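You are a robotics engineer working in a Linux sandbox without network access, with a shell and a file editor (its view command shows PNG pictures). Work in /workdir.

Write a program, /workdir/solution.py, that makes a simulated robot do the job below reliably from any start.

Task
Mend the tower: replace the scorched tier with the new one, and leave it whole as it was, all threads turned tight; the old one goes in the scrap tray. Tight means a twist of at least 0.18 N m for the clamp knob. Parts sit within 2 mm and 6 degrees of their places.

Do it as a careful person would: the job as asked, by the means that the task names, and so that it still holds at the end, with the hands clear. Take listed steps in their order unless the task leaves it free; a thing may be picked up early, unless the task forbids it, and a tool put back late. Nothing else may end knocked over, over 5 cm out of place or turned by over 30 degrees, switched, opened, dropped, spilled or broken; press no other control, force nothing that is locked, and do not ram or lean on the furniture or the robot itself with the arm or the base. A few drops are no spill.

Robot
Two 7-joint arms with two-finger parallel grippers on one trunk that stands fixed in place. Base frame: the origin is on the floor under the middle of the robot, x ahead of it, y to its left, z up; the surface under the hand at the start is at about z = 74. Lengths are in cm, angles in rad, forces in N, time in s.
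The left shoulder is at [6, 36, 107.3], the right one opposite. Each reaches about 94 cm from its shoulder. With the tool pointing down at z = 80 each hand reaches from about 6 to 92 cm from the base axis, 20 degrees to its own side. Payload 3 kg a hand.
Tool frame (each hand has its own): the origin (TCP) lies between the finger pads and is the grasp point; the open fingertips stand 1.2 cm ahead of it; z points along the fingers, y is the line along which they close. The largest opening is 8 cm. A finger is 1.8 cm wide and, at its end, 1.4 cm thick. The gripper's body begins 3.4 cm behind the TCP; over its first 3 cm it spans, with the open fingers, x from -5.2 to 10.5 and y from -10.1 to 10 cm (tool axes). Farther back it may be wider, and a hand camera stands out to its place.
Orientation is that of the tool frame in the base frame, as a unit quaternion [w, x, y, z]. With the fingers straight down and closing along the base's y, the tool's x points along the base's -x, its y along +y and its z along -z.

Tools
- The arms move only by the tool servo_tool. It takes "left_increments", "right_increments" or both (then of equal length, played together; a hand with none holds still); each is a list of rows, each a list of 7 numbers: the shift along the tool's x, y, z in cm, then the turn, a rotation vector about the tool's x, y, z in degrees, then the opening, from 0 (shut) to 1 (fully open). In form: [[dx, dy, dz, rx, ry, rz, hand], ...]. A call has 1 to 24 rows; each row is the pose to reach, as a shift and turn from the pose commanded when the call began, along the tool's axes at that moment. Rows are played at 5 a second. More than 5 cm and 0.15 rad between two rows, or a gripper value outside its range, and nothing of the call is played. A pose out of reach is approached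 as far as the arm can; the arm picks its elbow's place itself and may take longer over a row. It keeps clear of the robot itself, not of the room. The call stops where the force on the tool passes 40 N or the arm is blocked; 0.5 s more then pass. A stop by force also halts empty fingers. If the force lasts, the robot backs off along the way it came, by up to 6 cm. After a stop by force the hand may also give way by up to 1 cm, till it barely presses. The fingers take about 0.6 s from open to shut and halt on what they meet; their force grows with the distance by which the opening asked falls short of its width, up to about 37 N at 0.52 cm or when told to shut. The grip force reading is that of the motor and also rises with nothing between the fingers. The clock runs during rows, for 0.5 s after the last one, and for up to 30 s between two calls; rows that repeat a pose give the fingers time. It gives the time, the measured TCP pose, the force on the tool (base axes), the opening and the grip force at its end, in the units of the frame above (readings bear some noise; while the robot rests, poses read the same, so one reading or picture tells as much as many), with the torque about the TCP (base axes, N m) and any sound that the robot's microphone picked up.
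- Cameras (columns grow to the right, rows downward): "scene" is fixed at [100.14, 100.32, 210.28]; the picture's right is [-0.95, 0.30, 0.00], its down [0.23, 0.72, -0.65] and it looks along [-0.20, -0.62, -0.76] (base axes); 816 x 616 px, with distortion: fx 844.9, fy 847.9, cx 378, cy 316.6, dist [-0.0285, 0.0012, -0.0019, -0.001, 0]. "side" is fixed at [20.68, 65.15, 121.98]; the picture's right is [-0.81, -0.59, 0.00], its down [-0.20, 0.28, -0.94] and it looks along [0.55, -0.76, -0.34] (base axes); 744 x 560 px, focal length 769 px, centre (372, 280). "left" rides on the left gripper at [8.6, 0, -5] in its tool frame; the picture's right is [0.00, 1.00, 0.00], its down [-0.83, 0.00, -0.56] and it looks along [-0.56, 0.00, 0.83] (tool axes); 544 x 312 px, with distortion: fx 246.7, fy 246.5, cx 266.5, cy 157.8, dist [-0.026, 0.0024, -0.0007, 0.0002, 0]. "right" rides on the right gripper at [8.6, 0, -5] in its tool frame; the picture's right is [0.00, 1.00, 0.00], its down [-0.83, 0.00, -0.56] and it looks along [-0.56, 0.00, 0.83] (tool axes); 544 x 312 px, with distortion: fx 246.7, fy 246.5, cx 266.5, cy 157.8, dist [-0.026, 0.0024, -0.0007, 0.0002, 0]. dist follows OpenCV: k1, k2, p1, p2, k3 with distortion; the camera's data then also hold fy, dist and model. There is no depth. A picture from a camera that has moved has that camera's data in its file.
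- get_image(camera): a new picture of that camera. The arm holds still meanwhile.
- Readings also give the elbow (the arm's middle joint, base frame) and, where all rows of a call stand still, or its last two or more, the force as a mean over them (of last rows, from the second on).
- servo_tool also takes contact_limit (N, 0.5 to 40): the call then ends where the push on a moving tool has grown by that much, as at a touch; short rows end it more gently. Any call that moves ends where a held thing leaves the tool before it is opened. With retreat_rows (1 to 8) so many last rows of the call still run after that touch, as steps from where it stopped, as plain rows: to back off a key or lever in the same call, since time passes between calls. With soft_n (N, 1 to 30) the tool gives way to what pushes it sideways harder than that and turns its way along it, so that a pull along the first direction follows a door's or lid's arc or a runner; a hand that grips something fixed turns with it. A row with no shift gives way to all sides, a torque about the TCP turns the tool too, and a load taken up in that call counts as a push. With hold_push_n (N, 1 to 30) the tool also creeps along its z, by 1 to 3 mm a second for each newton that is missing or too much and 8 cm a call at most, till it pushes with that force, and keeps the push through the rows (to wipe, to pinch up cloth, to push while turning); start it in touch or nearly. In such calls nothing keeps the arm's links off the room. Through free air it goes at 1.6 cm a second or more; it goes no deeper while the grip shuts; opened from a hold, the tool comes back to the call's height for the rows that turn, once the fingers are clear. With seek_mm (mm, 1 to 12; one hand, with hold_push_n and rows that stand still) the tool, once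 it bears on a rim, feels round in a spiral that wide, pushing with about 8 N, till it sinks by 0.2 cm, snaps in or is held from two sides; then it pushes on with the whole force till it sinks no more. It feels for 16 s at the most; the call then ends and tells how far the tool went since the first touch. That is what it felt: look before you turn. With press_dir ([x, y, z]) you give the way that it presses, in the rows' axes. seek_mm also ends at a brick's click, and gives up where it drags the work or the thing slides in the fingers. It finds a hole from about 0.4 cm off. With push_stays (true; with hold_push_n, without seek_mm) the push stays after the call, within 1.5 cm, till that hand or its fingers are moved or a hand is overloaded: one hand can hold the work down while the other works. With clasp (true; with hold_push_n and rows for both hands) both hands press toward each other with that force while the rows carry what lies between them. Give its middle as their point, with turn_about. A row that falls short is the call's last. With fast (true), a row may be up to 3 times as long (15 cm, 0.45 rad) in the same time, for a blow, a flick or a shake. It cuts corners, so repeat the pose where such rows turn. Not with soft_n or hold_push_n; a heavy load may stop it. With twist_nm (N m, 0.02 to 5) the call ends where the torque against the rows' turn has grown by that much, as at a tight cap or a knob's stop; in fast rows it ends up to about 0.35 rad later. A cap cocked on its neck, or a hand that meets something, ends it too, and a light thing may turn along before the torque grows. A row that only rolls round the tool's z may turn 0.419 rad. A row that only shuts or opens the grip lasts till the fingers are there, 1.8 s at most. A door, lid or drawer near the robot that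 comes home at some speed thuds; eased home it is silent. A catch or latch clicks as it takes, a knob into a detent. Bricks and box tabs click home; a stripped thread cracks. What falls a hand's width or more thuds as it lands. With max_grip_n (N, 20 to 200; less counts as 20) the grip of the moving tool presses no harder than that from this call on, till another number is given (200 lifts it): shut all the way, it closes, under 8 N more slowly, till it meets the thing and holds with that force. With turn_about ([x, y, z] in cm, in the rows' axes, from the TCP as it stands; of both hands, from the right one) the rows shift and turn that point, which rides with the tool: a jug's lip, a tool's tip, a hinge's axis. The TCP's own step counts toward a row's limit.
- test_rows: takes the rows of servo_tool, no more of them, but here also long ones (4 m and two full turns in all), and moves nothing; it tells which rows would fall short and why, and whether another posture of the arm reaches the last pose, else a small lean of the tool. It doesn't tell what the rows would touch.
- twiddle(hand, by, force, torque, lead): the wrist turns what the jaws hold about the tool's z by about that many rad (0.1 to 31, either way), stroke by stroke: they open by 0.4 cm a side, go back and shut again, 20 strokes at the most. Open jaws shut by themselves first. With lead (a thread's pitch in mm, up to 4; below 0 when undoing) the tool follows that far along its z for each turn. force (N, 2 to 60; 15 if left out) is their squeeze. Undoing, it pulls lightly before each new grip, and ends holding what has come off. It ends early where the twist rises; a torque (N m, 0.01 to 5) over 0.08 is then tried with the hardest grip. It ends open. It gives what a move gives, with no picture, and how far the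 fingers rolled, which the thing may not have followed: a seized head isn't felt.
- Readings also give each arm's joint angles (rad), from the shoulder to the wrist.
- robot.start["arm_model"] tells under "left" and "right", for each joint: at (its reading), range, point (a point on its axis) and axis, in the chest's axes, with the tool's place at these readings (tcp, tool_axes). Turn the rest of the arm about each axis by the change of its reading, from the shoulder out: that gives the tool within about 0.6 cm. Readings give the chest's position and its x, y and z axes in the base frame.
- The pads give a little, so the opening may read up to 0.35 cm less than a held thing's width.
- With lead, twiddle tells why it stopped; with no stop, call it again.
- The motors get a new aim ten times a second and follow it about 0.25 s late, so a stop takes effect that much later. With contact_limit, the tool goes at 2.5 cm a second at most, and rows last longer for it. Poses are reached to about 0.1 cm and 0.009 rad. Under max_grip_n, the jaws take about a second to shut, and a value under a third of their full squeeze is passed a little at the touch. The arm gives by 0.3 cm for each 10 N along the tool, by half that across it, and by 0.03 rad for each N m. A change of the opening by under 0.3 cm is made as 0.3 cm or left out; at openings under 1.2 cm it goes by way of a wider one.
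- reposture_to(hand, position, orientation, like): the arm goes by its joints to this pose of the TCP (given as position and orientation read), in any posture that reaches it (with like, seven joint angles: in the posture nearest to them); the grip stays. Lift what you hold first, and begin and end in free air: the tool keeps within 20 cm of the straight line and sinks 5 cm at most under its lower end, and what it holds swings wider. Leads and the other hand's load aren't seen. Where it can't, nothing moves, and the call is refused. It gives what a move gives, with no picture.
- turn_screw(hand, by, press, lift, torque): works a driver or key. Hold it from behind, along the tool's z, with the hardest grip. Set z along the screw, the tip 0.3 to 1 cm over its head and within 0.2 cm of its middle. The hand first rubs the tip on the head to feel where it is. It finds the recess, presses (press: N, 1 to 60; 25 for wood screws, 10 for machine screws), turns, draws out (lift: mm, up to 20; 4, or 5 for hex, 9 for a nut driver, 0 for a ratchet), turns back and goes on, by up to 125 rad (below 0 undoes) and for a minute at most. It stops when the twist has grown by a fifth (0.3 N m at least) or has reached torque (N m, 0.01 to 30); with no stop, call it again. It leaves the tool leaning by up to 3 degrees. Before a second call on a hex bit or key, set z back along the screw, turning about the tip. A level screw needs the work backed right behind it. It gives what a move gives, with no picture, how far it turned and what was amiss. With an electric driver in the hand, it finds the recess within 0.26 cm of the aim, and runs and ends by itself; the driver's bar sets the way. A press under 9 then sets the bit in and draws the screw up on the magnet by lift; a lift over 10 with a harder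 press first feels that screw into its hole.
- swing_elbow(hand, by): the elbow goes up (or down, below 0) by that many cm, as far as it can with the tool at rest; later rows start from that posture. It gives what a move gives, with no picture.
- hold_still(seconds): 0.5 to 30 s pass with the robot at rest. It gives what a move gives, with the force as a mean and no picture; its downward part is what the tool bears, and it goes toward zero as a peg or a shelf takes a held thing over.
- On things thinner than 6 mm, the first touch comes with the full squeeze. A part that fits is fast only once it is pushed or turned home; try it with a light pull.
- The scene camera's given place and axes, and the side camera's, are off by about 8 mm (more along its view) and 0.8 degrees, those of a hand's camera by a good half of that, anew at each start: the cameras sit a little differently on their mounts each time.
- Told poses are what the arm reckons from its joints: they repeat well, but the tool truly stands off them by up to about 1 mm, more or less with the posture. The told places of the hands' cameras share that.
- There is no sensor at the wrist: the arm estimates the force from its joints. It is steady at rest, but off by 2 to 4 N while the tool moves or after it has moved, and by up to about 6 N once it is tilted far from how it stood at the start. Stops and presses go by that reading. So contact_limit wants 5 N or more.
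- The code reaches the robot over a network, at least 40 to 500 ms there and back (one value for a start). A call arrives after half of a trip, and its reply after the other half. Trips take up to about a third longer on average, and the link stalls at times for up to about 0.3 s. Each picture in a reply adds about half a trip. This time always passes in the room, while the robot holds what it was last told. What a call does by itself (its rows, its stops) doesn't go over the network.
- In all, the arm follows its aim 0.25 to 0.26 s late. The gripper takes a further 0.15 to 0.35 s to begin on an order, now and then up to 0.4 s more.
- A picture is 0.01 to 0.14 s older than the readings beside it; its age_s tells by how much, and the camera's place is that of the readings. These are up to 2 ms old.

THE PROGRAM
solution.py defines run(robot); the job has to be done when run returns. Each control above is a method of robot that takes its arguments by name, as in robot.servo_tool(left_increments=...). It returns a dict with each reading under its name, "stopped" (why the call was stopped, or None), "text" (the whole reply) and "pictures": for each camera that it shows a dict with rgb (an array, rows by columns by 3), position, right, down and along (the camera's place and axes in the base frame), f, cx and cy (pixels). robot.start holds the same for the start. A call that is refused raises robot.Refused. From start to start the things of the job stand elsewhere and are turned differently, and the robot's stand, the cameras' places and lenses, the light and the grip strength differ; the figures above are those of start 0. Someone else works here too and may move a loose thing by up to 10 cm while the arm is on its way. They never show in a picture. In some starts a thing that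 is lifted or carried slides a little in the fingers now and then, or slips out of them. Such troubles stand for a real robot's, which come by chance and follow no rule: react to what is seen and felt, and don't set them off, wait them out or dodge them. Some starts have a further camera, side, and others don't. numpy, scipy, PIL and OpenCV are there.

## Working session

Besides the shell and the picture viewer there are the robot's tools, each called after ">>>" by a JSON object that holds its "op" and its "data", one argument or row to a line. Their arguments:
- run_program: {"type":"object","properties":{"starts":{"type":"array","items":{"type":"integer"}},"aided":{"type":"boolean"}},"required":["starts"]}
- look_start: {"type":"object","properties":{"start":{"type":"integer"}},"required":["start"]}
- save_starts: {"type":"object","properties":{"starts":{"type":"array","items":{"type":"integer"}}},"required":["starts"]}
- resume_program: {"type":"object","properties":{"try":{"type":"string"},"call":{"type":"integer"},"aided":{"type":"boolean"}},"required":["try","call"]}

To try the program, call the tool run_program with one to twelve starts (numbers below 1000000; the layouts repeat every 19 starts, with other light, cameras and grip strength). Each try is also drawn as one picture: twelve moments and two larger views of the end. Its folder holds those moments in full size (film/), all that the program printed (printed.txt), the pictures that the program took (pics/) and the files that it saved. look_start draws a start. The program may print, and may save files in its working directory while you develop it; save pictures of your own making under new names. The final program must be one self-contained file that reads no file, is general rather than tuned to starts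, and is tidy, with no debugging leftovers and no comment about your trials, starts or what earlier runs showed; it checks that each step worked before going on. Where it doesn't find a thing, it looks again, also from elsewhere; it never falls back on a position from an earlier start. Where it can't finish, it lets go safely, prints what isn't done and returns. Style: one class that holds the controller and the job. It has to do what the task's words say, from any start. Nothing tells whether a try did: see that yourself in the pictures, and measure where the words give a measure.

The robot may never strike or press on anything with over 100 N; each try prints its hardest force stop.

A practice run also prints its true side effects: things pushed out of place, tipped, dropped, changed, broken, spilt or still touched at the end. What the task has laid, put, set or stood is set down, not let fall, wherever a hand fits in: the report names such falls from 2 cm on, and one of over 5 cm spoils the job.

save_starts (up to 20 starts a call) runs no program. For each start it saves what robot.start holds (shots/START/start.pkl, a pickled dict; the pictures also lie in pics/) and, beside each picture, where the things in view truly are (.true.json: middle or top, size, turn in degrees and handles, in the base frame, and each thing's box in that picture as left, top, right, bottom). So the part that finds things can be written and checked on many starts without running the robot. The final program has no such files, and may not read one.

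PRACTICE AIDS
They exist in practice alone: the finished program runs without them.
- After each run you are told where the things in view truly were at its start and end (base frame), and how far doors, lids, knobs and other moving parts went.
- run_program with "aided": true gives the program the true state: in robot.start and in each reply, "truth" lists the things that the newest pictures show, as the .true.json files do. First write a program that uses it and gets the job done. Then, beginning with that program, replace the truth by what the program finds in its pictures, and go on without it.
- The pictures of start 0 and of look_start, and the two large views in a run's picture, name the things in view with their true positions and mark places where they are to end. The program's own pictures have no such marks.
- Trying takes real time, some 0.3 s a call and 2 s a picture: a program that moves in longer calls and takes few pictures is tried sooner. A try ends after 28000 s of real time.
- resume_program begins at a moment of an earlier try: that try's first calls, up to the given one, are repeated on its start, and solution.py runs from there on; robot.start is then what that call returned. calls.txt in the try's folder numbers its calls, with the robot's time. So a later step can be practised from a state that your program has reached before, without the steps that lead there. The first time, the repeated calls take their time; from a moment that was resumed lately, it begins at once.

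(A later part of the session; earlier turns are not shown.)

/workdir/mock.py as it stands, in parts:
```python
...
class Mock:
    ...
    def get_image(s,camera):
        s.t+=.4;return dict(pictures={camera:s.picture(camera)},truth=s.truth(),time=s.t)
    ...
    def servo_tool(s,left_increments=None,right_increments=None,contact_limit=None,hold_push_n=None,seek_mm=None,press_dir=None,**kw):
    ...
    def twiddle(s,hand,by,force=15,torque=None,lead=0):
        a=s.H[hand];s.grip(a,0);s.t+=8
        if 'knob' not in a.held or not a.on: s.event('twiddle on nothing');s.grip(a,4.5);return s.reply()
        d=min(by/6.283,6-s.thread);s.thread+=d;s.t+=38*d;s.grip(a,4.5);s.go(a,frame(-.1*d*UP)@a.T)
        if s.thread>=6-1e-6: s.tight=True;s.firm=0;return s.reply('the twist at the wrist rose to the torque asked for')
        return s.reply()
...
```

>>> {"op": "run_program", "data": {
  "starts": [114,115,116,117,118,119,120,121,122,123,124,125],
  "aided": false
}}

```text
start 114: the program ran to its end; ended at 603 s after 292 calls; force stops 0; side effects: none; picture: runs/027_start114/film.png
truly, at the start (base frame, cm): tower foot middle [65.0, -0.9, 81.0], turned -110.0 degrees; new tier middle [65.5, -17.1, 76.0], turned 8.0 degrees; socket tier middle [65.0, -0.9, 81.6], turned -110.0 degrees; charger tier middle [65.0, -0.9, 84.6], turned -110.0 degrees; tower lid middle [65.0, -0.9, 86.2], turned -110.0 degrees; clamp knob middle [65.0, -0.9, 88.1], turned -110.0 degrees; scorched tier middle [65.0, -0.9, 78.0], turned -110.0 degrees; scrap tray top [79.5, -26.0, 74.4], turned -90.0 degrees; scrap tray middle [79.5, -26.0, 75.2], turned -90.0 degrees; tower leaflet middle [88.6, 8.9, 87.3], turned -96.0 degrees; thin pin middle [67.0,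 51.0, 77.7], turned -90.0 degrees
truly, at the end (base frame, cm): tower foot middle [65.3, -0.6, 81.0], turned -107.0 degrees; new tier middle [65.4, -0.6, 78.0], turned -17.0 degrees; socket tier middle [65.4, -0.6, 81.6], turned -107.0 degrees; charger tier middle [65.4, -0.6, 84.6], turned -107.0 degrees; tower lid middle [65.4, -0.5, 86.2], turned -107.0 degrees; clamp knob middle [65.3, -0.6, 88.1], turned -51.0 degrees; scorched tier middle [79.6, -26.1, 76.4], turned 180.0 degrees; scrap tray top [79.5, -26.0, 74.4], turned -90.0 degrees
The tower is mended.

start 115: the program ran to its end; ended at 678 s after 310 calls; force stops 0; side effects: none; picture: runs/027_start115/film.png
truly, at the start (base frame, cm): tower foot middle [67.6, 8.6, 81.0], turned -92.0 degrees; new tier middle [79.7, 0.1, 76.0], turned 109.0 degrees; socket tier middle [67.6, 8.6, 81.6], turned -92.0 degrees; charger tier middle [67.6, 8.6, 84.6], turned -92.0 degrees; tower lid middle [67.6, 8.6, 86.2], turned -92.0 degrees; clamp knob middle [67.6, 8.6, 88.1], turned -92.0 degrees; scorched tier middle [67.6, 8.6, 78.0], turned -92.0 degrees; scrap tray top [73.5, -18.2, 74.4], turned -21.0 degrees; scrap tray middle [73.5, -18.2, 75.2], turned -21.0 degrees; thin pin middle [67.0, 56.0, 77.7], turned -90.0 degrees; thin pin middle [67.0, 59.0, 77.7], turned -90.0 degrees; tower leaflet middle [95.4, 4.0, 87.3], turned -93.0 degrees; clamp ring middle [78.5, 53.8, 75.0], turned -90.0 degrees; thick earth pin middle [67.0, 62.0, 77.7], turned -90.0 degrees; pin holder middle [67.0, 62.0, 75.4], turned -90.0 degrees; thin pin middle [67.0, 65.0, 77.7], turned -90.0 degrees
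truly, at the end (base frame, cm): tower foot middle [67.4, 8.8, 81.0], turned -91.0 degrees; new tier middle [67.4, 8.8, 78.0], turned 89.0 degrees; socket tier middle [67.4, 8.8, 81.6], turned -91.0 degrees; charger tier middle [67.4, 8.8, 84.6], turned -90.0 degrees; tower lid middle [67.3, 8.8, 86.2], turned -90.0 degrees; clamp knob middle [67.4, 8.8, 88.1], turned -16.0 degrees; scorched tier middle [73.4, -18.2, 76.4], turned -111.0 degrees; scrap tray top [73.5, -18.2, 74.4], turned -21.0 degrees
Mishap: the new part slipped out of the left hand.
Mishap: the new part is no longer where it was.
The tower is mended.

start 116: the program ran to its end; ended at 576 s after 276 calls; force stops 0; side effects: none; picture: runs/027_start116/film.png
truly, at the start (base frame, cm): tower foot middle [67.3, 11.0, 81.0], turned -87.0 degrees; new tier middle [76.2, -3.9, 76.0], turned 36.0 degrees; socket tier middle [67.3, 11.0, 81.6], turned -87.0 degrees; charger tier middle [67.3, 11.0, 84.6], turned -87.0 degrees; tower lid middle [67.3, 11.0, 86.2], turned -87.0 degrees; clamp knob middle [67.3, 11.0, 88.1], turned -87.0 degrees; scorched tier middle [67.3, 11.0, 78.0], turned -87.0 degrees; scrap tray top [79.5, -21.0, 74.4], turned -90.0 degrees; scrap tray middle [79.5, -21.0, 75.2], turned -90.0 degrees; thin pin middle [67.0, 56.0, 77.7], turned -90.0 degrees; tower leaflet middle [95.0, 15.6, 87.3], turned -92.0 degrees; thin pin middle [67.0, 59.0, 77.7], turned -90.0 degrees
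truly, at the end (base frame, cm): tower foot middle [67.3, 11.0, 81.0], turned -90.0 degrees; new tier middle [67.3, 11.0, 78.0], turned 0.0 degrees; socket tier middle [67.3, 11.0, 81.6], turned -90.0 degrees; charger tier middle [67.3, 11.0, 84.6], turned -90.0 degrees; tower lid middle [67.3, 11.0, 86.2], turned -89.0 degrees; clamp knob middle [67.3, 11.0, 88.1], turned 11.0 degrees; scorched tier middle [79.5, -21.0, 76.4], turned -90.0 degrees; scrap tray top [79.5, -21.0, 74.4], turned -90.0 degrees
Mishap: the scorched part has been moved.
The tower is mended.

start 117: the program ran to its end; ended at 585 s after 290 calls; force stops 0; side effects: none; picture: runs/027_start117/film.png
truly, at the start (base frame, cm): tower foot middle [55.1, 0.6, 81.0], turned -121.0 degrees; new tier middle [49.8, -16.3, 76.0], turned -125.0 degrees; socket tier middle [55.1, 0.6, 81.6], turned -121.0 degrees; charger tier middle [55.1, 0.6, 84.6], turned -121.0 degrees; tower lid middle [55.1, 0.6, 86.2], turned -121.0 degrees; clamp knob middle [55.1, 0.6, 88.1], turned -121.0 degrees; scorched tier middle [55.1, 0.6, 78.0], turned -121.0 degrees; scrap tray top [69.5, -26.0, 74.4], turned -90.0 degrees; scrap tray middle [69.5, -26.0, 75.2], turned -90.0 degrees; thin pin middle [57.0, 51.0, 77.7], turned -90.0 degrees; thin pin middle [57.0, 54.0, 77.7], turned -90.0 degrees; clamp ring middle [68.5, 48.8, 75.0], turned -90.0 degrees; thick earth pin middle [57.0, 57.0, 77.7], turned -90.0 degrees
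truly, at the end (base frame, cm): tower foot middle [55.0, 0.9, 81.0], turned -126.0 degrees; new tier middle [55.0, 0.8, 78.0], turned -126.0 degrees; socket tier middle [55.1, 0.8, 81.6], turned -125.0 degrees; charger tier middle [55.1, 0.8, 84.6], turned -125.0 degrees; tower lid middle [55.1, 0.8, 86.2], turned -125.0 degrees; clamp knob middle [55.0, 0.9, 88.1], turned -68.0 degrees; scorched tier middle [69.6, -25.9, 76.4], turned 180.0 degrees; scrap tray top [69.5, -26.0, 74.4], turned -90.0 degrees
The tower is mended.

start 118: the program ran to its end; ended at 584 s after 268 calls; force stops 0; side effects: none; picture: runs/027_start118/film.png
truly, at the start (base frame, cm): tower foot middle [69.7, 9.9, 81.0], turned -157.0 degrees; new tier middle [74.9, -2.7, 76.0], turned -80.0 degrees; socket tier middle [69.7, 9.9, 81.6], turned -157.0 degrees; charger tier middle [69.7, 9.9, 84.6], turned -157.0 degrees; tower lid middle [69.7, 9.9, 86.2], turned -157.0 degrees; clamp knob middle [69.7, 9.9, 88.1], turned -157.0 degrees; scorched tier middle [69.7, 9.9, 78.0], turned -157.0 degrees; scrap tray top [79.5, -21.0, 74.4], turned -90.0 degrees; scrap tray middle [79.5, -21.0, 75.2], turned -90.0 degrees
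truly, at the end (base frame, cm): tower foot middle [69.8, 10.1, 81.0], turned -159.0 degrees; new tier middle [69.8, 10.0, 78.0], turned -69.0 degrees; socket tier middle [69.9, 10.0, 81.6], turned -159.0 degrees; charger tier middle [69.9, 10.0, 84.6], turned -159.0 degrees; tower lid middle [69.8, 10.0, 86.2], turned -159.0 degrees; clamp knob middle [69.8, 10.1, 88.1], turned -98.0 degrees; scorched tier middle [79.5, -21.0, 76.4], turned -180.0 degrees; scrap tray top [79.5, -21.0, 74.4], turned -90.0 degrees
Mishap: the charger part has been moved.
The tower is mended.

start 119: the program ran to its end; ended at 603 s after 293 calls; force stops 0; side effects: none; picture: runs/027_start119/film.png
truly, at the start (base frame, cm): tower foot middle [65.4, 2.2, 81.0], turned -102.0 degrees; new tier middle [62.5, -11.3, 76.0], turned -139.0 degrees; socket tier middle [65.4, 2.2, 81.6], turned -102.0 degrees; charger tier middle [65.4, 2.2, 84.6], turned -102.0 degrees; tower lid middle [65.4, 2.2, 86.2], turned -102.0 degrees; clamp knob middle [65.4, 2.2, 88.1], turned -102.0 degrees; scorched tier middle [65.4, 2.2, 78.0], turned -102.0 degrees; scrap tray top [79.5, -16.0, 74.4], turned -90.0 degrees
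truly, at the end (base frame, cm): tower foot middle [65.6, 2.1, 81.0], turned -105.0 degrees; new tier middle [65.5, 2.1, 78.0], turned 165.0 degrees; socket tier middle [65.5, 2.1, 81.6], turned -105.0 degrees; charger tier middle [65.5, 2.1, 84.6], turned -105.0 degrees; tower lid middle [65.5, 2.1, 86.2], turned -105.0 degrees; clamp knob middle [65.6, 2.1, 88.1], turned -57.0 degrees; scorched tier middle [79.6, -16.1, 76.4], turned -180.0 degrees; scrap tray top [79.5, -16.0, 74.4], turned -90.0 degrees
The tower is mended.

start 120: the program ran to its end; ended at 594 s after 289 calls; force stops 0; side effects: none; picture: runs/027_start120/film.png
truly, at the start (base frame, cm): tower foot middle [54.5, 11.4, 81.0], turned -70.0 degrees; new tier middle [70.6, 5.9, 76.0], turned 92.0 degrees; socket tier middle [54.5, 11.4, 81.6], turned -70.0 degrees; charger tier middle [54.5, 11.4, 84.6], turned -70.0 degrees; tower lid middle [54.5, 11.4, 86.2], turned -70.0 degrees; clamp knob middle [54.5, 11.4, 88.1], turned -70.0 degrees; scorched tier middle [54.5, 11.4, 78.0], turned -70.0 degrees; scrap tray top [74.5, -16.0, 74.4], turned -90.0 degrees; scrap tray middle [74.5, -16.0, 75.2], turned -90.0 degrees; tower leaflet middle [88.7, 15.3, 87.3], turned -86.0 degrees; thin pin middle [62.0, 61.0, 77.7], turned -90.0 degrees; clamp ring middle [73.5, 58.8, 75.0], turned -90.0 degrees; thin pin middle [62.0, 64.0, 77.7], turned -90.0 degrees
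truly, at the end (base frame, cm): tower foot middle [54.4, 11.3, 81.0], turned -73.0 degrees; new tier middle [54.4, 11.3, 78.0], turned 107.0 degrees; socket tier middle [54.4, 11.4, 81.6], turned -73.0 degrees; charger tier middle [54.3, 11.4, 84.6], turned -72.0 degrees; tower lid middle [54.3, 11.3, 86.2], turned -73.0 degrees; clamp knob middle [54.4, 11.3, 88.1], turned -9.0 degrees; scorched tier middle [74.6, -16.0, 76.4], turned -91.0 degrees; scrap tray top [74.5, -16.0, 74.4], turned -90.0 degrees
The tower is mended.

start 121: the program ran to its end; ended at 588 s after 270 calls; force stops 0; side effects: none; picture: runs/027_start121/film.png
truly, at the start (base frame, cm): tower foot middle [66.2, 12.4, 81.0], turned -168.0 degrees; new tier middle [69.2, -17.7, 76.0], turned 173.0 degrees; socket tier middle [66.2, 12.4, 81.6], turned -168.0 degrees; charger tier middle [66.2, 12.4, 84.6], turned -168.0 degrees; tower lid middle [66.2, 12.4, 86.2], turned -168.0 degrees; clamp knob middle [66.2, 12.4, 88.1], turned -168.0 degrees; scorched tier middle [66.2, 12.4, 78.0], turned -168.0 degrees; scrap tray top [81.8, -11.9, 74.4], turned 83.0 degrees; scrap tray middle [81.8, -11.9, 75.2], turned 83.0 degrees
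truly, at the end (base frame, cm): tower foot middle [66.1, 12.0, 81.0], turned -167.0 degrees; new tier middle [66.1, 12.0, 78.0], turned -166.0 degrees; socket tier middle [66.2, 12.0, 81.6], turned -166.0 degrees; charger tier middle [66.1, 11.9, 84.6], turned -166.0 degrees; tower lid middle [66.1, 11.9, 86.2], turned -166.0 degrees; clamp knob middle [66.1, 12.0, 88.1], turned -102.0 degrees; scorched tier middle [81.7, -12.0, 76.4], turned -96.0 degrees; scrap tray top [81.8, -11.9, 74.4], turned 83.0 degrees
The tower is mended.

start 122: the program ran to its end; ended at 612 s after 267 calls; force stops 0; side effects: none; picture: runs/027_start122/film.png
truly, at the start (base frame, cm): tower foot middle [64.8, 20.1, 81.0], turned -94.0 degrees; new tier middle [64.0, -4.8, 76.0], turned -19.0 degrees; socket tier middle [64.8, 20.1, 81.6], turned -94.0 degrees; charger tier middle [64.8, 20.1, 84.6], turned -94.0 degrees; tower lid middle [64.8, 20.1, 86.2], turned -94.0 degrees; clamp knob middle [64.8, 20.1, 88.1], turned -94.0 degrees; scorched tier middle [64.8, 20.1, 78.0], turned -94.0 degrees; scrap tray top [79.5, -16.0, 74.4], turned -90.0 degrees; scrap tray middle [79.5, -16.0, 75.2], turned -90.0 degrees
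truly, at the end (base frame, cm): tower foot middle [65.0, 20.2, 81.0], turned -97.0 degrees; new tier middle [65.0, 20.1, 78.0], turned -7.0 degrees; socket tier middle [65.0, 20.1, 81.6], turned -97.0 degrees; charger tier middle [65.0, 20.1, 84.6], turned -96.0 degrees; tower lid middle [65.0, 20.1, 86.2], turned -96.0 degrees; clamp knob middle [65.0, 20.2, 88.1], turned -18.0 degrees; scorched tier middle [79.4, -16.1, 76.4], turned -90.0 degrees; scrap tray top [79.5, -16.0, 74.4], turned -90.0 degrees
The tower is mended.

start 123: the program ran to its end; ended at 646 s after 284 calls; force stops 0; side effects: none; picture: runs/027_start123/film.png
truly, at the start (base frame, cm): tower foot middle [57.7, 13.4, 81.0], turned -129.0 degrees; new tier middle [43.0, 2.7, 76.0], turned 171.0 degrees; socket tier middle [57.7, 13.4, 81.6], turned -129.0 degrees; charger tier middle [57.7, 13.4, 84.6], turned -129.0 degrees; tower lid middle [57.7, 13.4, 86.2], turned -129.0 degrees; clamp knob middle [57.7, 13.4, 88.1], turned -129.0 degrees; scorched tier middle [57.7, 13.4, 78.0], turned -129.0 degrees; scrap tray top [65.0, -13.5, 74.4], turned -130.0 degrees; scrap tray middle [65.0, -13.5, 75.2], turned -130.0 degrees; tower leaflet middle [89.3, 19.4, 87.3], turned -89.0 degrees; thin pin middle [57.0, 61.0, 77.7], turned -90.0 degrees; clamp ring middle [68.5, 58.8, 75.0], turned -90.0 degrees
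truly, at the end (base frame, cm): tower foot middle [57.6, 13.6, 81.0], turned -136.0 degrees; new tier middle [57.7, 13.5, 78.0], turned 134.0 degrees; socket tier middle [57.7, 13.5, 81.6], turned -137.0 degrees; charger tier middle [57.7, 13.5, 84.6], turned -137.0 degrees; tower lid middle [57.7, 13.5, 86.2], turned -137.0 degrees; clamp knob middle [57.6, 13.6, 88.1], turned -65.0 degrees; scorched tier middle [65.1, -13.5, 76.4], turned -131.0 degrees; scrap tray top [65.0, -13.5, 74.4], turned -130.0 degrees
The tower is mended.

start 124: the program ran to its end; ended at 637 s after 285 calls; force stops 0; side effects: none; picture: runs/027_start124/film.png
truly, at the start (base frame, cm): tower foot middle [63.2, 11.1, 81.0], turned -49.0 degrees; new tier middle [62.4, -8.9, 76.0], turned -133.0 degrees; socket tier middle [63.2, 11.1, 81.6], turned -49.0 degrees; charger tier middle [63.2, 11.1, 84.6], turned -49.0 degrees; tower lid middle [63.2, 11.1, 86.2], turned -49.0 degrees; clamp knob middle [63.2, 11.1, 88.1], turned -49.0 degrees; scorched tier middle [63.2, 11.1, 78.0], turned -49.0 degrees; scrap tray top [74.5, -16.0, 74.4], turned -90.0 degrees; scrap tray middle [74.5, -16.0, 75.2], turned -90.0 degrees; thin pin middle [62.0, 61.0, 77.7], turned -90.0 degrees; tower leaflet middle [93.0, 0.0, 87.3], turned -89.0 degrees
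truly, at the end (base frame, cm): tower foot middle [63.0, 11.2, 81.0], turned -55.0 degrees; new tier middle [63.0, 11.1, 78.0], turned -146.0 degrees; socket tier middle [63.0, 11.1, 81.6], turned -56.0 degrees; charger tier middle [63.0, 11.1, 84.6], turned -56.0 degrees; tower lid middle [63.0, 11.1, 86.2], turned -56.0 degrees; clamp knob middle [63.0, 11.2, 88.1], turned 36.0 degrees; scorched tier middle [74.4, -16.0, 76.4], turned 0.0 degrees; scrap tray top [74.5, -16.0, 74.4], turned -90.0 degrees
Mishap: the scorched part is no longer where it was.
The tower is mended.

start 125: the program ran to its end; ended at 620 s after 277 calls; force stops 0; side effects: none; picture: runs/027_start125/film.png
truly, at the start (base frame, cm): tower foot middle [62.6, 11.9, 81.0], turned -77.0 degrees; new tier middle [70.8, -2.4, 76.0], turned -94.0 degrees; socket tier middle [62.6, 11.9, 81.6], turned -77.0 degrees; charger tier middle [62.6, 11.9, 84.6], turned -77.0 degrees; tower lid middle [62.6, 11.9, 86.2], turned -77.0 degrees; clamp knob middle [62.6, 11.9, 88.1], turned -77.0 degrees; scorched tier middle [62.6, 11.9, 78.0], turned -77.0 degrees; scrap tray top [79.5, -16.0, 74.4], turned -90.0 degrees; scrap tray middle [79.5, -16.0, 75.2], turned -90.0 degrees
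truly, at the end (base frame, cm): tower foot middle [62.6, 12.7, 81.0], turned -78.0 degrees; new tier middle [62.6, 12.6, 78.0], turned -79.0 degrees; socket tier middle [62.6, 12.7, 81.6], turned -78.0 degrees; charger tier middle [62.6, 12.7, 84.6], turned -79.0 degrees; tower lid middle [62.6, 12.7, 86.2], turned -79.0 degrees; clamp knob middle [62.6, 12.7, 88.1], turned -17.0 degrees; scorched tier middle [79.4, -15.9, 76.4], turned -90.0 degrees; scrap tray top [79.5, -16.0, 74.4], turned -90.0 degrees
Mishap: the charger part has been moved.
The tower is mended.
```

View /workdir/runs/027_start115/film.png

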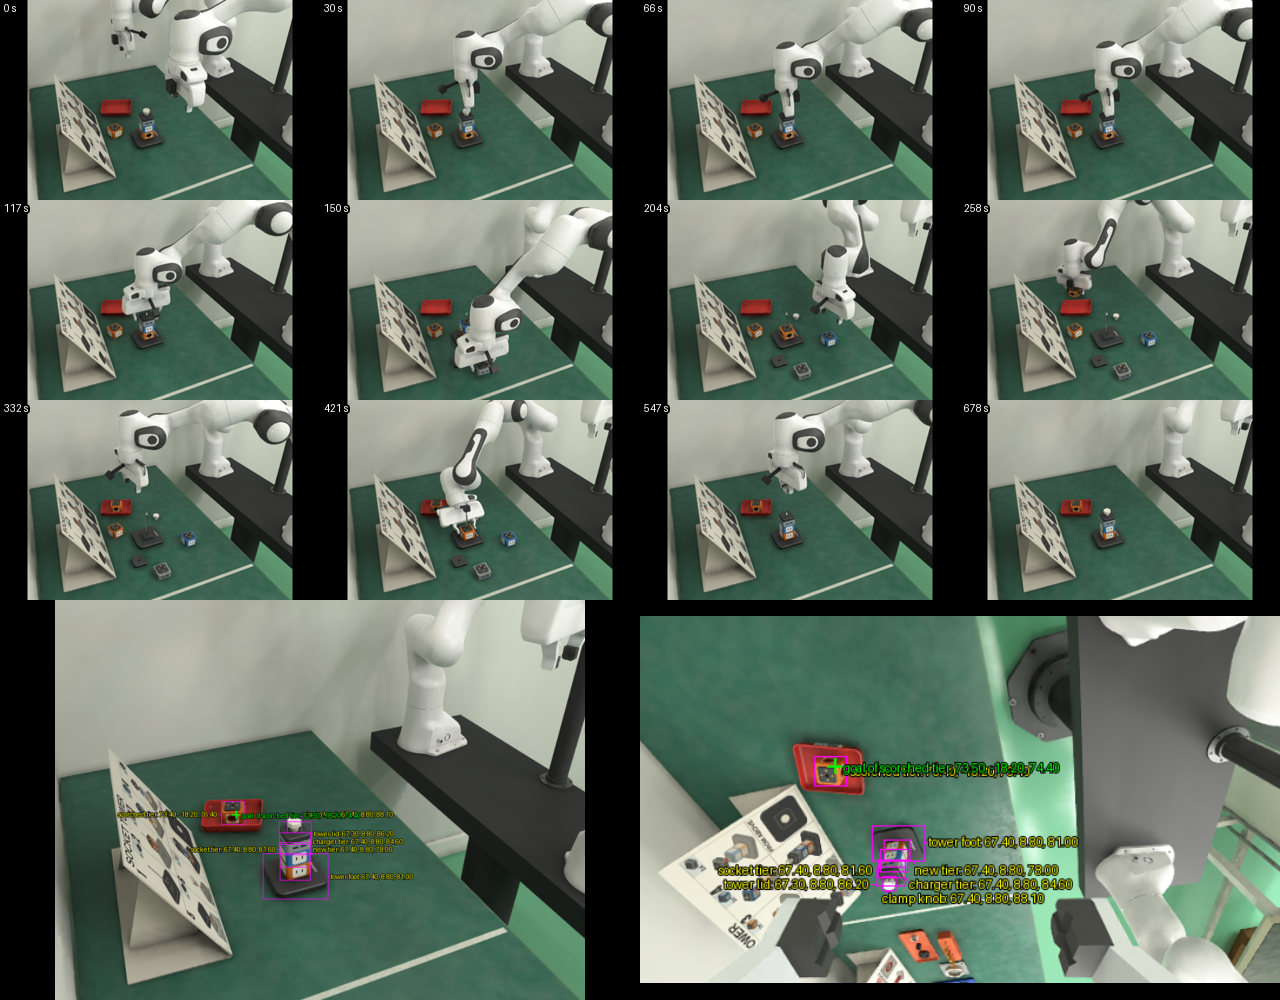

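```bash
cd /workdir; cp solution.py final_027.py; ls runs/027_start115 | head; tail -25 runs/027_start115/calls.txt | cut -c1-260; cat runs/027_start115/printed.txt
```

```text
calls.txt
film
film.png
pics
printed.txt
solution.py
286 571.2 s get_image
287 573.4 s servo_tool
288 573.6 s get_image
289 576.7 s servo_tool
290 578.6 s servo_tool
291 584.9 s servo_tool
292 591.0 s servo_tool
293 597.3 s servo_tool
294 603.6 s servo_tool
295 609.6 s servo_tool
296 615.5 s servo_tool
297 621.6 s servo_tool
298 627.8 s servo_tool
299 630.3 s servo_tool
300 648.3 s twiddle
301 661.5 s twiddle
302 664.4 s servo_tool
303 665.6 s servo_tool
304 668.1 s servo_tool
305 669.3 s servo_tool
306 671.2 s servo_tool
307 672.9 s reposture_to
308 673.7 s servo_tool
309 673.9 s get_image
310 678.1 s servo_tool
Mishap: the new part slipped out of the left hand.
Mishap: the new part is no longer where it was.
The tower is mended.
```

```bash
cd /workdir; for r in runs/026_* runs/025_*; do echo -n "$r: "; grep -A4 "twidd" $r/log.txt | grep -v twidd | grep "#" | tail -4 | grep -o "T-\?[0-9.]*" | tr '\n' ' '; echo; done; grep -A5 twidd runs/026_start108/log.txt | cut -c1-230; sed -n 120,180p devtail.py
```

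```text
runs/026_start108: T-0.12 T-0.03 T0.11 T-0.06 
runs/026_start80: T-0.22 T-0.22 T-0.02 T-0.35 
runs/026_start88: T-0.04 T-0.18 T0.65 T0.01 
runs/026_start89: T-0.07 T-0.02 T0.21 T-0.19 
runs/026_start91: T0.09 T0.05 T0.54 T0.06 
runs/026_start94: T-0.05 T-0.05 T0.43 T-0.02 
runs/025_start55: T-0.02 T0.22 T0.47 T-0.01 
runs/025_start56: T0.04 T-0.01 T0.25 T-0.01 
runs/025_start57: T-0.06 T-0.08 T0.22 T-0.03 
runs/025_start58: T-0.18 T-0.06 T0.62 T0.09 
runs/025_start61: T0.20 T0.23 T0.32 T0.07 
runs/025_start64: T0.13 T0.13 T0.59 T0.05 
runs/025_start65: T0.26 T0.26 T0.88 T0.33 
runs/025_start66: T-0.03 T-0.06 T0.51 T0.11 
runs/025_start69: T0.05 T0.06 T-0.16 T0.47 
runs/025_start70: T0.11 T0.21 T0.53 T0.13 
runs/025_start72: T-0.01 T-0.09 T0.44 T0.04 
runs/025_start73: T0.18 T0.16 T0.97 T0.26 
  534    #288 twidd l 0 {'by': 8.0, 'force': 20, 'torque': 0.26, 'lead': 1.0} [80.77, 13.14, 88.85] F [-0.1, -0.2, 0.7] T-0.10 o 4.51 q [0.1, 1.0, 0.3, 1.0, -0.3, 1.2, -1.5] e29 the twist at the wrist rose to the torque asked for 
  547    #289 twidd l 0 {'by': 8.0, 'force': 20, 'torque': 0.26, 'lead': 1.0} [80.74, 13.09, 88.82] F [2.2, 1.3, 0.8] T-0.04 o 4.51 q [0.1, 1.0, 0.3, 1.0, -0.3, 1.2, -1.6] e29 the twist at the wrist rose to the torque asked for 0.
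  549    #290 servo l 9  [80.76, 13.1, 88.92] F [1.3, 0.8, 1.2] T-0.12 o 4.51 q [0.2, 1.0, 0.2, 1.0, -0.1, 1.2, -0.7] e28  
  550    #291 servo l 1  [80.83, 13.17, 88.92] F [5.1, 1.5, 1.0] T-0.03 o 2.9 q [0.2, 1.0, 0.2, 1.0, -0.1, 1.2, -0.7] e28  
  554    #292 servo l 9  [80.69, 12.95, 88.82] F [2.2, -2.4, 3.1] T0.11 o 2.87 q [0.1, 1.0, 0.3, 1.0, -0.3, 1.2, -1.5] e29  
  556    #293 servo l 1  [80.69, 12.95, 88.81] F [2.6, 0.2, 1.4] T-0.06 o 4.65 q [0.1, 1.0, 0.3, 1.0, -0.3, 1.2, -1.5] e29  
  557    #294 servo l 6  [80.71, 13.09, 99.06] F [1.1, 0.6, 0.6] T-0.20 o 4.65 q [0.2, 0.9, 0.3, 0.9, -0.2, 1.4, -1.6] e29  
            if hand.load not in done and len(done) < DROP and rng.random() < (0.7 if hand.load == "knob" else 0.4):
                done.append(hand.load)
                path = routes(hand, hand.stance, goal, terrain(self.obstacles(), 1.5), self.load_points(hand))[0]
                path = self.paced(hand, path[1:])
                k = len(path) if rng.random() < 0.4 else max(1, int(len(path) * rng.uniform(0.2, 1)))
                if legs(hand, path[:k], free=False):
                    if k > 20:
                        self.follow(hand, path[:k - 10])
                    rows = self.rows_to(hand, path[k - 10 if k > 20 else 0:min(k + 2, len(path))])
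                    rows[-3:, 6] = min(1, hand.grip + 0.17)
                    self.robot.log("  DROP", hand.load, path[k - 1])
                    self.note(self.robot.servo_tool(**{hand.name + "_increments": rows.tolist()}))
                    self.play(hand, [[0, 0, 0, 0, 0, 0, hand.grip]] * 4)
        return super().travel(hand, goal)

    def repose(self, hand, pose, angles):
        if pose is hand.tool:
            self.robot.log("  UNWIND")
            print("(unwind)")
        return super().repose(hand, pose, angles)

    def lower(self, hand, level):
        g = super().lower(hand, level)
        self.robot.log("  lowered gap %.2f" % g, self.err(hand.load, hand.pose @ hand.hold))
        return g

    def knob_gap(self, hand, stance):
        g = super().knob_gap(hand, stance)
        k, f = self.robot.truth.get("clamp knob", {}), self.robot.truth.get("tower foot", {})
        self.robot.log("  knob gap %.2f" % g, k.get("centre"), "yaw", k.get("yaw"), f.get("yaw"))
        return g

    def step(self):
        self.robot.log("STEP call", self.robot.n, [p[:2] for p in self.tower.parts], [p.name for p in self.things if p.loose], "cpu %.0f real %.0f" % (_tm.process_time(), _tm.time() - self.t0))
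        self.count = getattr(self, "count", 0) + 1
        if self.count > 60 or self.robot.t > 1300:
            raise RuntimeError("too long")
        try:
            return super().step()
        except Mishap as m:
            self.robot.log("MISHAP", m)
            raise


SAVE = True
DROP = 0


def run(robot):
    tap = Tap(robot, open("log.txt", "w"))
    m = Dev(tap)
    m.t0 = _tm.time()
    try:
        m.work()
    except Exception:
        tap.log(_tb.format_exc())
        print(_tb.format_exc()[-1200:])
    print("robot %.0f s, real %.0f s, calls %d" % (tap.t, _tm.time() - m.t0, tap.n))
    return m
```

```bash
cd /workdir; tail -14 runs/027_start119/calls.txt; tail -14 runs/027_start114/calls.txt | tr '\n' ';'
cat > probe_tight.py <<'EOF'
import numpy as np


def run(robot):
    s = robot.start
    hand = min(("left", "right"), key=lambda h: s[h + "_position"][2])

    def state(tag, rep):
        t = {x["name"]: x for x in robot.get_image(camera=hand)["truth"] if "centre" in x}
        k, f = t.get("clamp knob", {}), t.get("tower foot", {})
        print(tag, "knob-foot %.1f" % ((k.get("yaw", np.nan) - f.get("yaw", np.nan) + 180) % 360 - 180), "foot", f.get("yaw"),
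              "T %.2f" % rep[hand + "_torque"][2], rep.get("fingers rolled", ""), (rep["stopped"] or "")[-45:])

    state("start", s)
    robot.servo_tool(**{hand + "_increments": [[0, 0, 0, 0, 0, -a, 0.55] for a in range(8, 57, 8)]})
    for torque in (0.18, 0.22, 0.26, 0.30, 0.34, 0.38, 0.45):
        state("twiddle %.2f" % torque, robot.twiddle(hand=hand, by=1.5, force=20, torque=torque, lead=1.0))
EOF
cp probe_tight.py solution.py
```

```text
280 534.1 s servo_tool
281 536.5 s servo_tool
282 574.8 s twiddle
283 587.9 s twiddle
284 588.7 s servo_tool
285 590.4 s servo_tool
286 592.8 s servo_tool
287 594.4 s servo_tool
288 596.1 s servo_tool
289 597.0 s servo_tool
290 597.0 s get_image
291 598.5 s servo_tool
292 599.9 s reposture_to
293 603.4 s servo_tool
279 527.5 s servo_tool;280 533.7 s servo_tool;281 536.1 s servo_tool;282 574.7 s twiddle;283 588.0 s twiddle;284 588.8 s servo_tool;285 590.5 s servo_tool;286 592.9 s servo_tool;287 594.8 s servo_tool;288 596.6 s servo_tool;289 598.0 s reposture_to;290 598.8 s servo_tool;291 598.9 s get_image;292 603.3 s servo_tool;
```

>>> {"op": "resume_program", "data": {
  "try": "027_start119",
  "call": 287,
  "aided": true
}}

```text
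start 119: the program ran to its end; ended at 711 s after 16 calls; force stops 0; side effects: none; picture: runs/028_start119/film.png
truly, at the start (base frame, cm): tower foot middle [65.4, 2.2, 81.0], turned -102.0 degrees; new tier middle [62.5, -11.3, 76.0], turned -139.0 degrees; socket tier middle [65.4, 2.2, 81.6], turned -102.0 degrees; charger tier middle [65.4, 2.2, 84.6], turned -102.0 degrees; tower lid middle [65.4, 2.2, 86.2], turned -102.0 degrees; clamp knob middle [65.4, 2.2, 88.1], turned -102.0 degrees; scorched tier middle [65.4, 2.2, 78.0], turned -102.0 degrees; scrap tray top [79.5, -16.0, 74.4], turned -90.0 degrees
truly, at the end (base frame, cm): tower foot middle [65.5, 2.2, 81.0], turned -112.0 degrees; new tier middle [65.5, 2.3, 78.0], turned 158.0 degrees; socket tier middle [65.5, 2.2, 81.6], turned -111.0 degrees; charger tier middle [65.5, 2.3, 84.6], turned -111.0 degrees; tower lid middle [65.5, 2.3, 86.2], turned -111.0 degrees; clamp knob middle [65.5, 2.2, 88.1], turned -67.0 degrees; scorched tier middle [79.6, -16.1, 76.4], turned -180.0 degrees; scrap tray top [79.5, -16.0, 74.4], turned -90.0 degrees; scrap tray middle [79.5, -16.0, 75.2], turned -90.0 degrees; tower leaflet middle [98.2, 18.2, 87.3], turned -96.0 degrees
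start knob-foot 48.0 foot -105.0 T 0.09  
twiddle 0.18 knob-foot 48.0 foot -105.0 T 0.15 0.017 ist at the wrist rose to the torque asked for
twiddle 0.22 knob-foot 48.0 foot -105.0 T 0.16 0.017 ist at the wrist rose to the torque asked for
twiddle 0.26 knob-foot 48.0 foot -105.0 T 0.10 0.017 ist at the wrist rose to the torque asked for
twiddle 0.30 knob-foot 47.0 foot -109.0 T -0.17 1.501 
twiddle 0.34 knob-foot 47.0 foot -109.0 T -0.06 0.279 ist at the wrist rose to the torque asked for
twiddle 0.38 knob-foot 46.0 foot -110.0 T -0.05 1.501 
twiddle 0.45 knob-foot 45.0 foot -112.0 T 0.04 1.501
```

```bash
cd /workdir; cp final_027.py solution.py; cmp solution.py runs/027_start114/solution.py && echo same
```

```text
same
```

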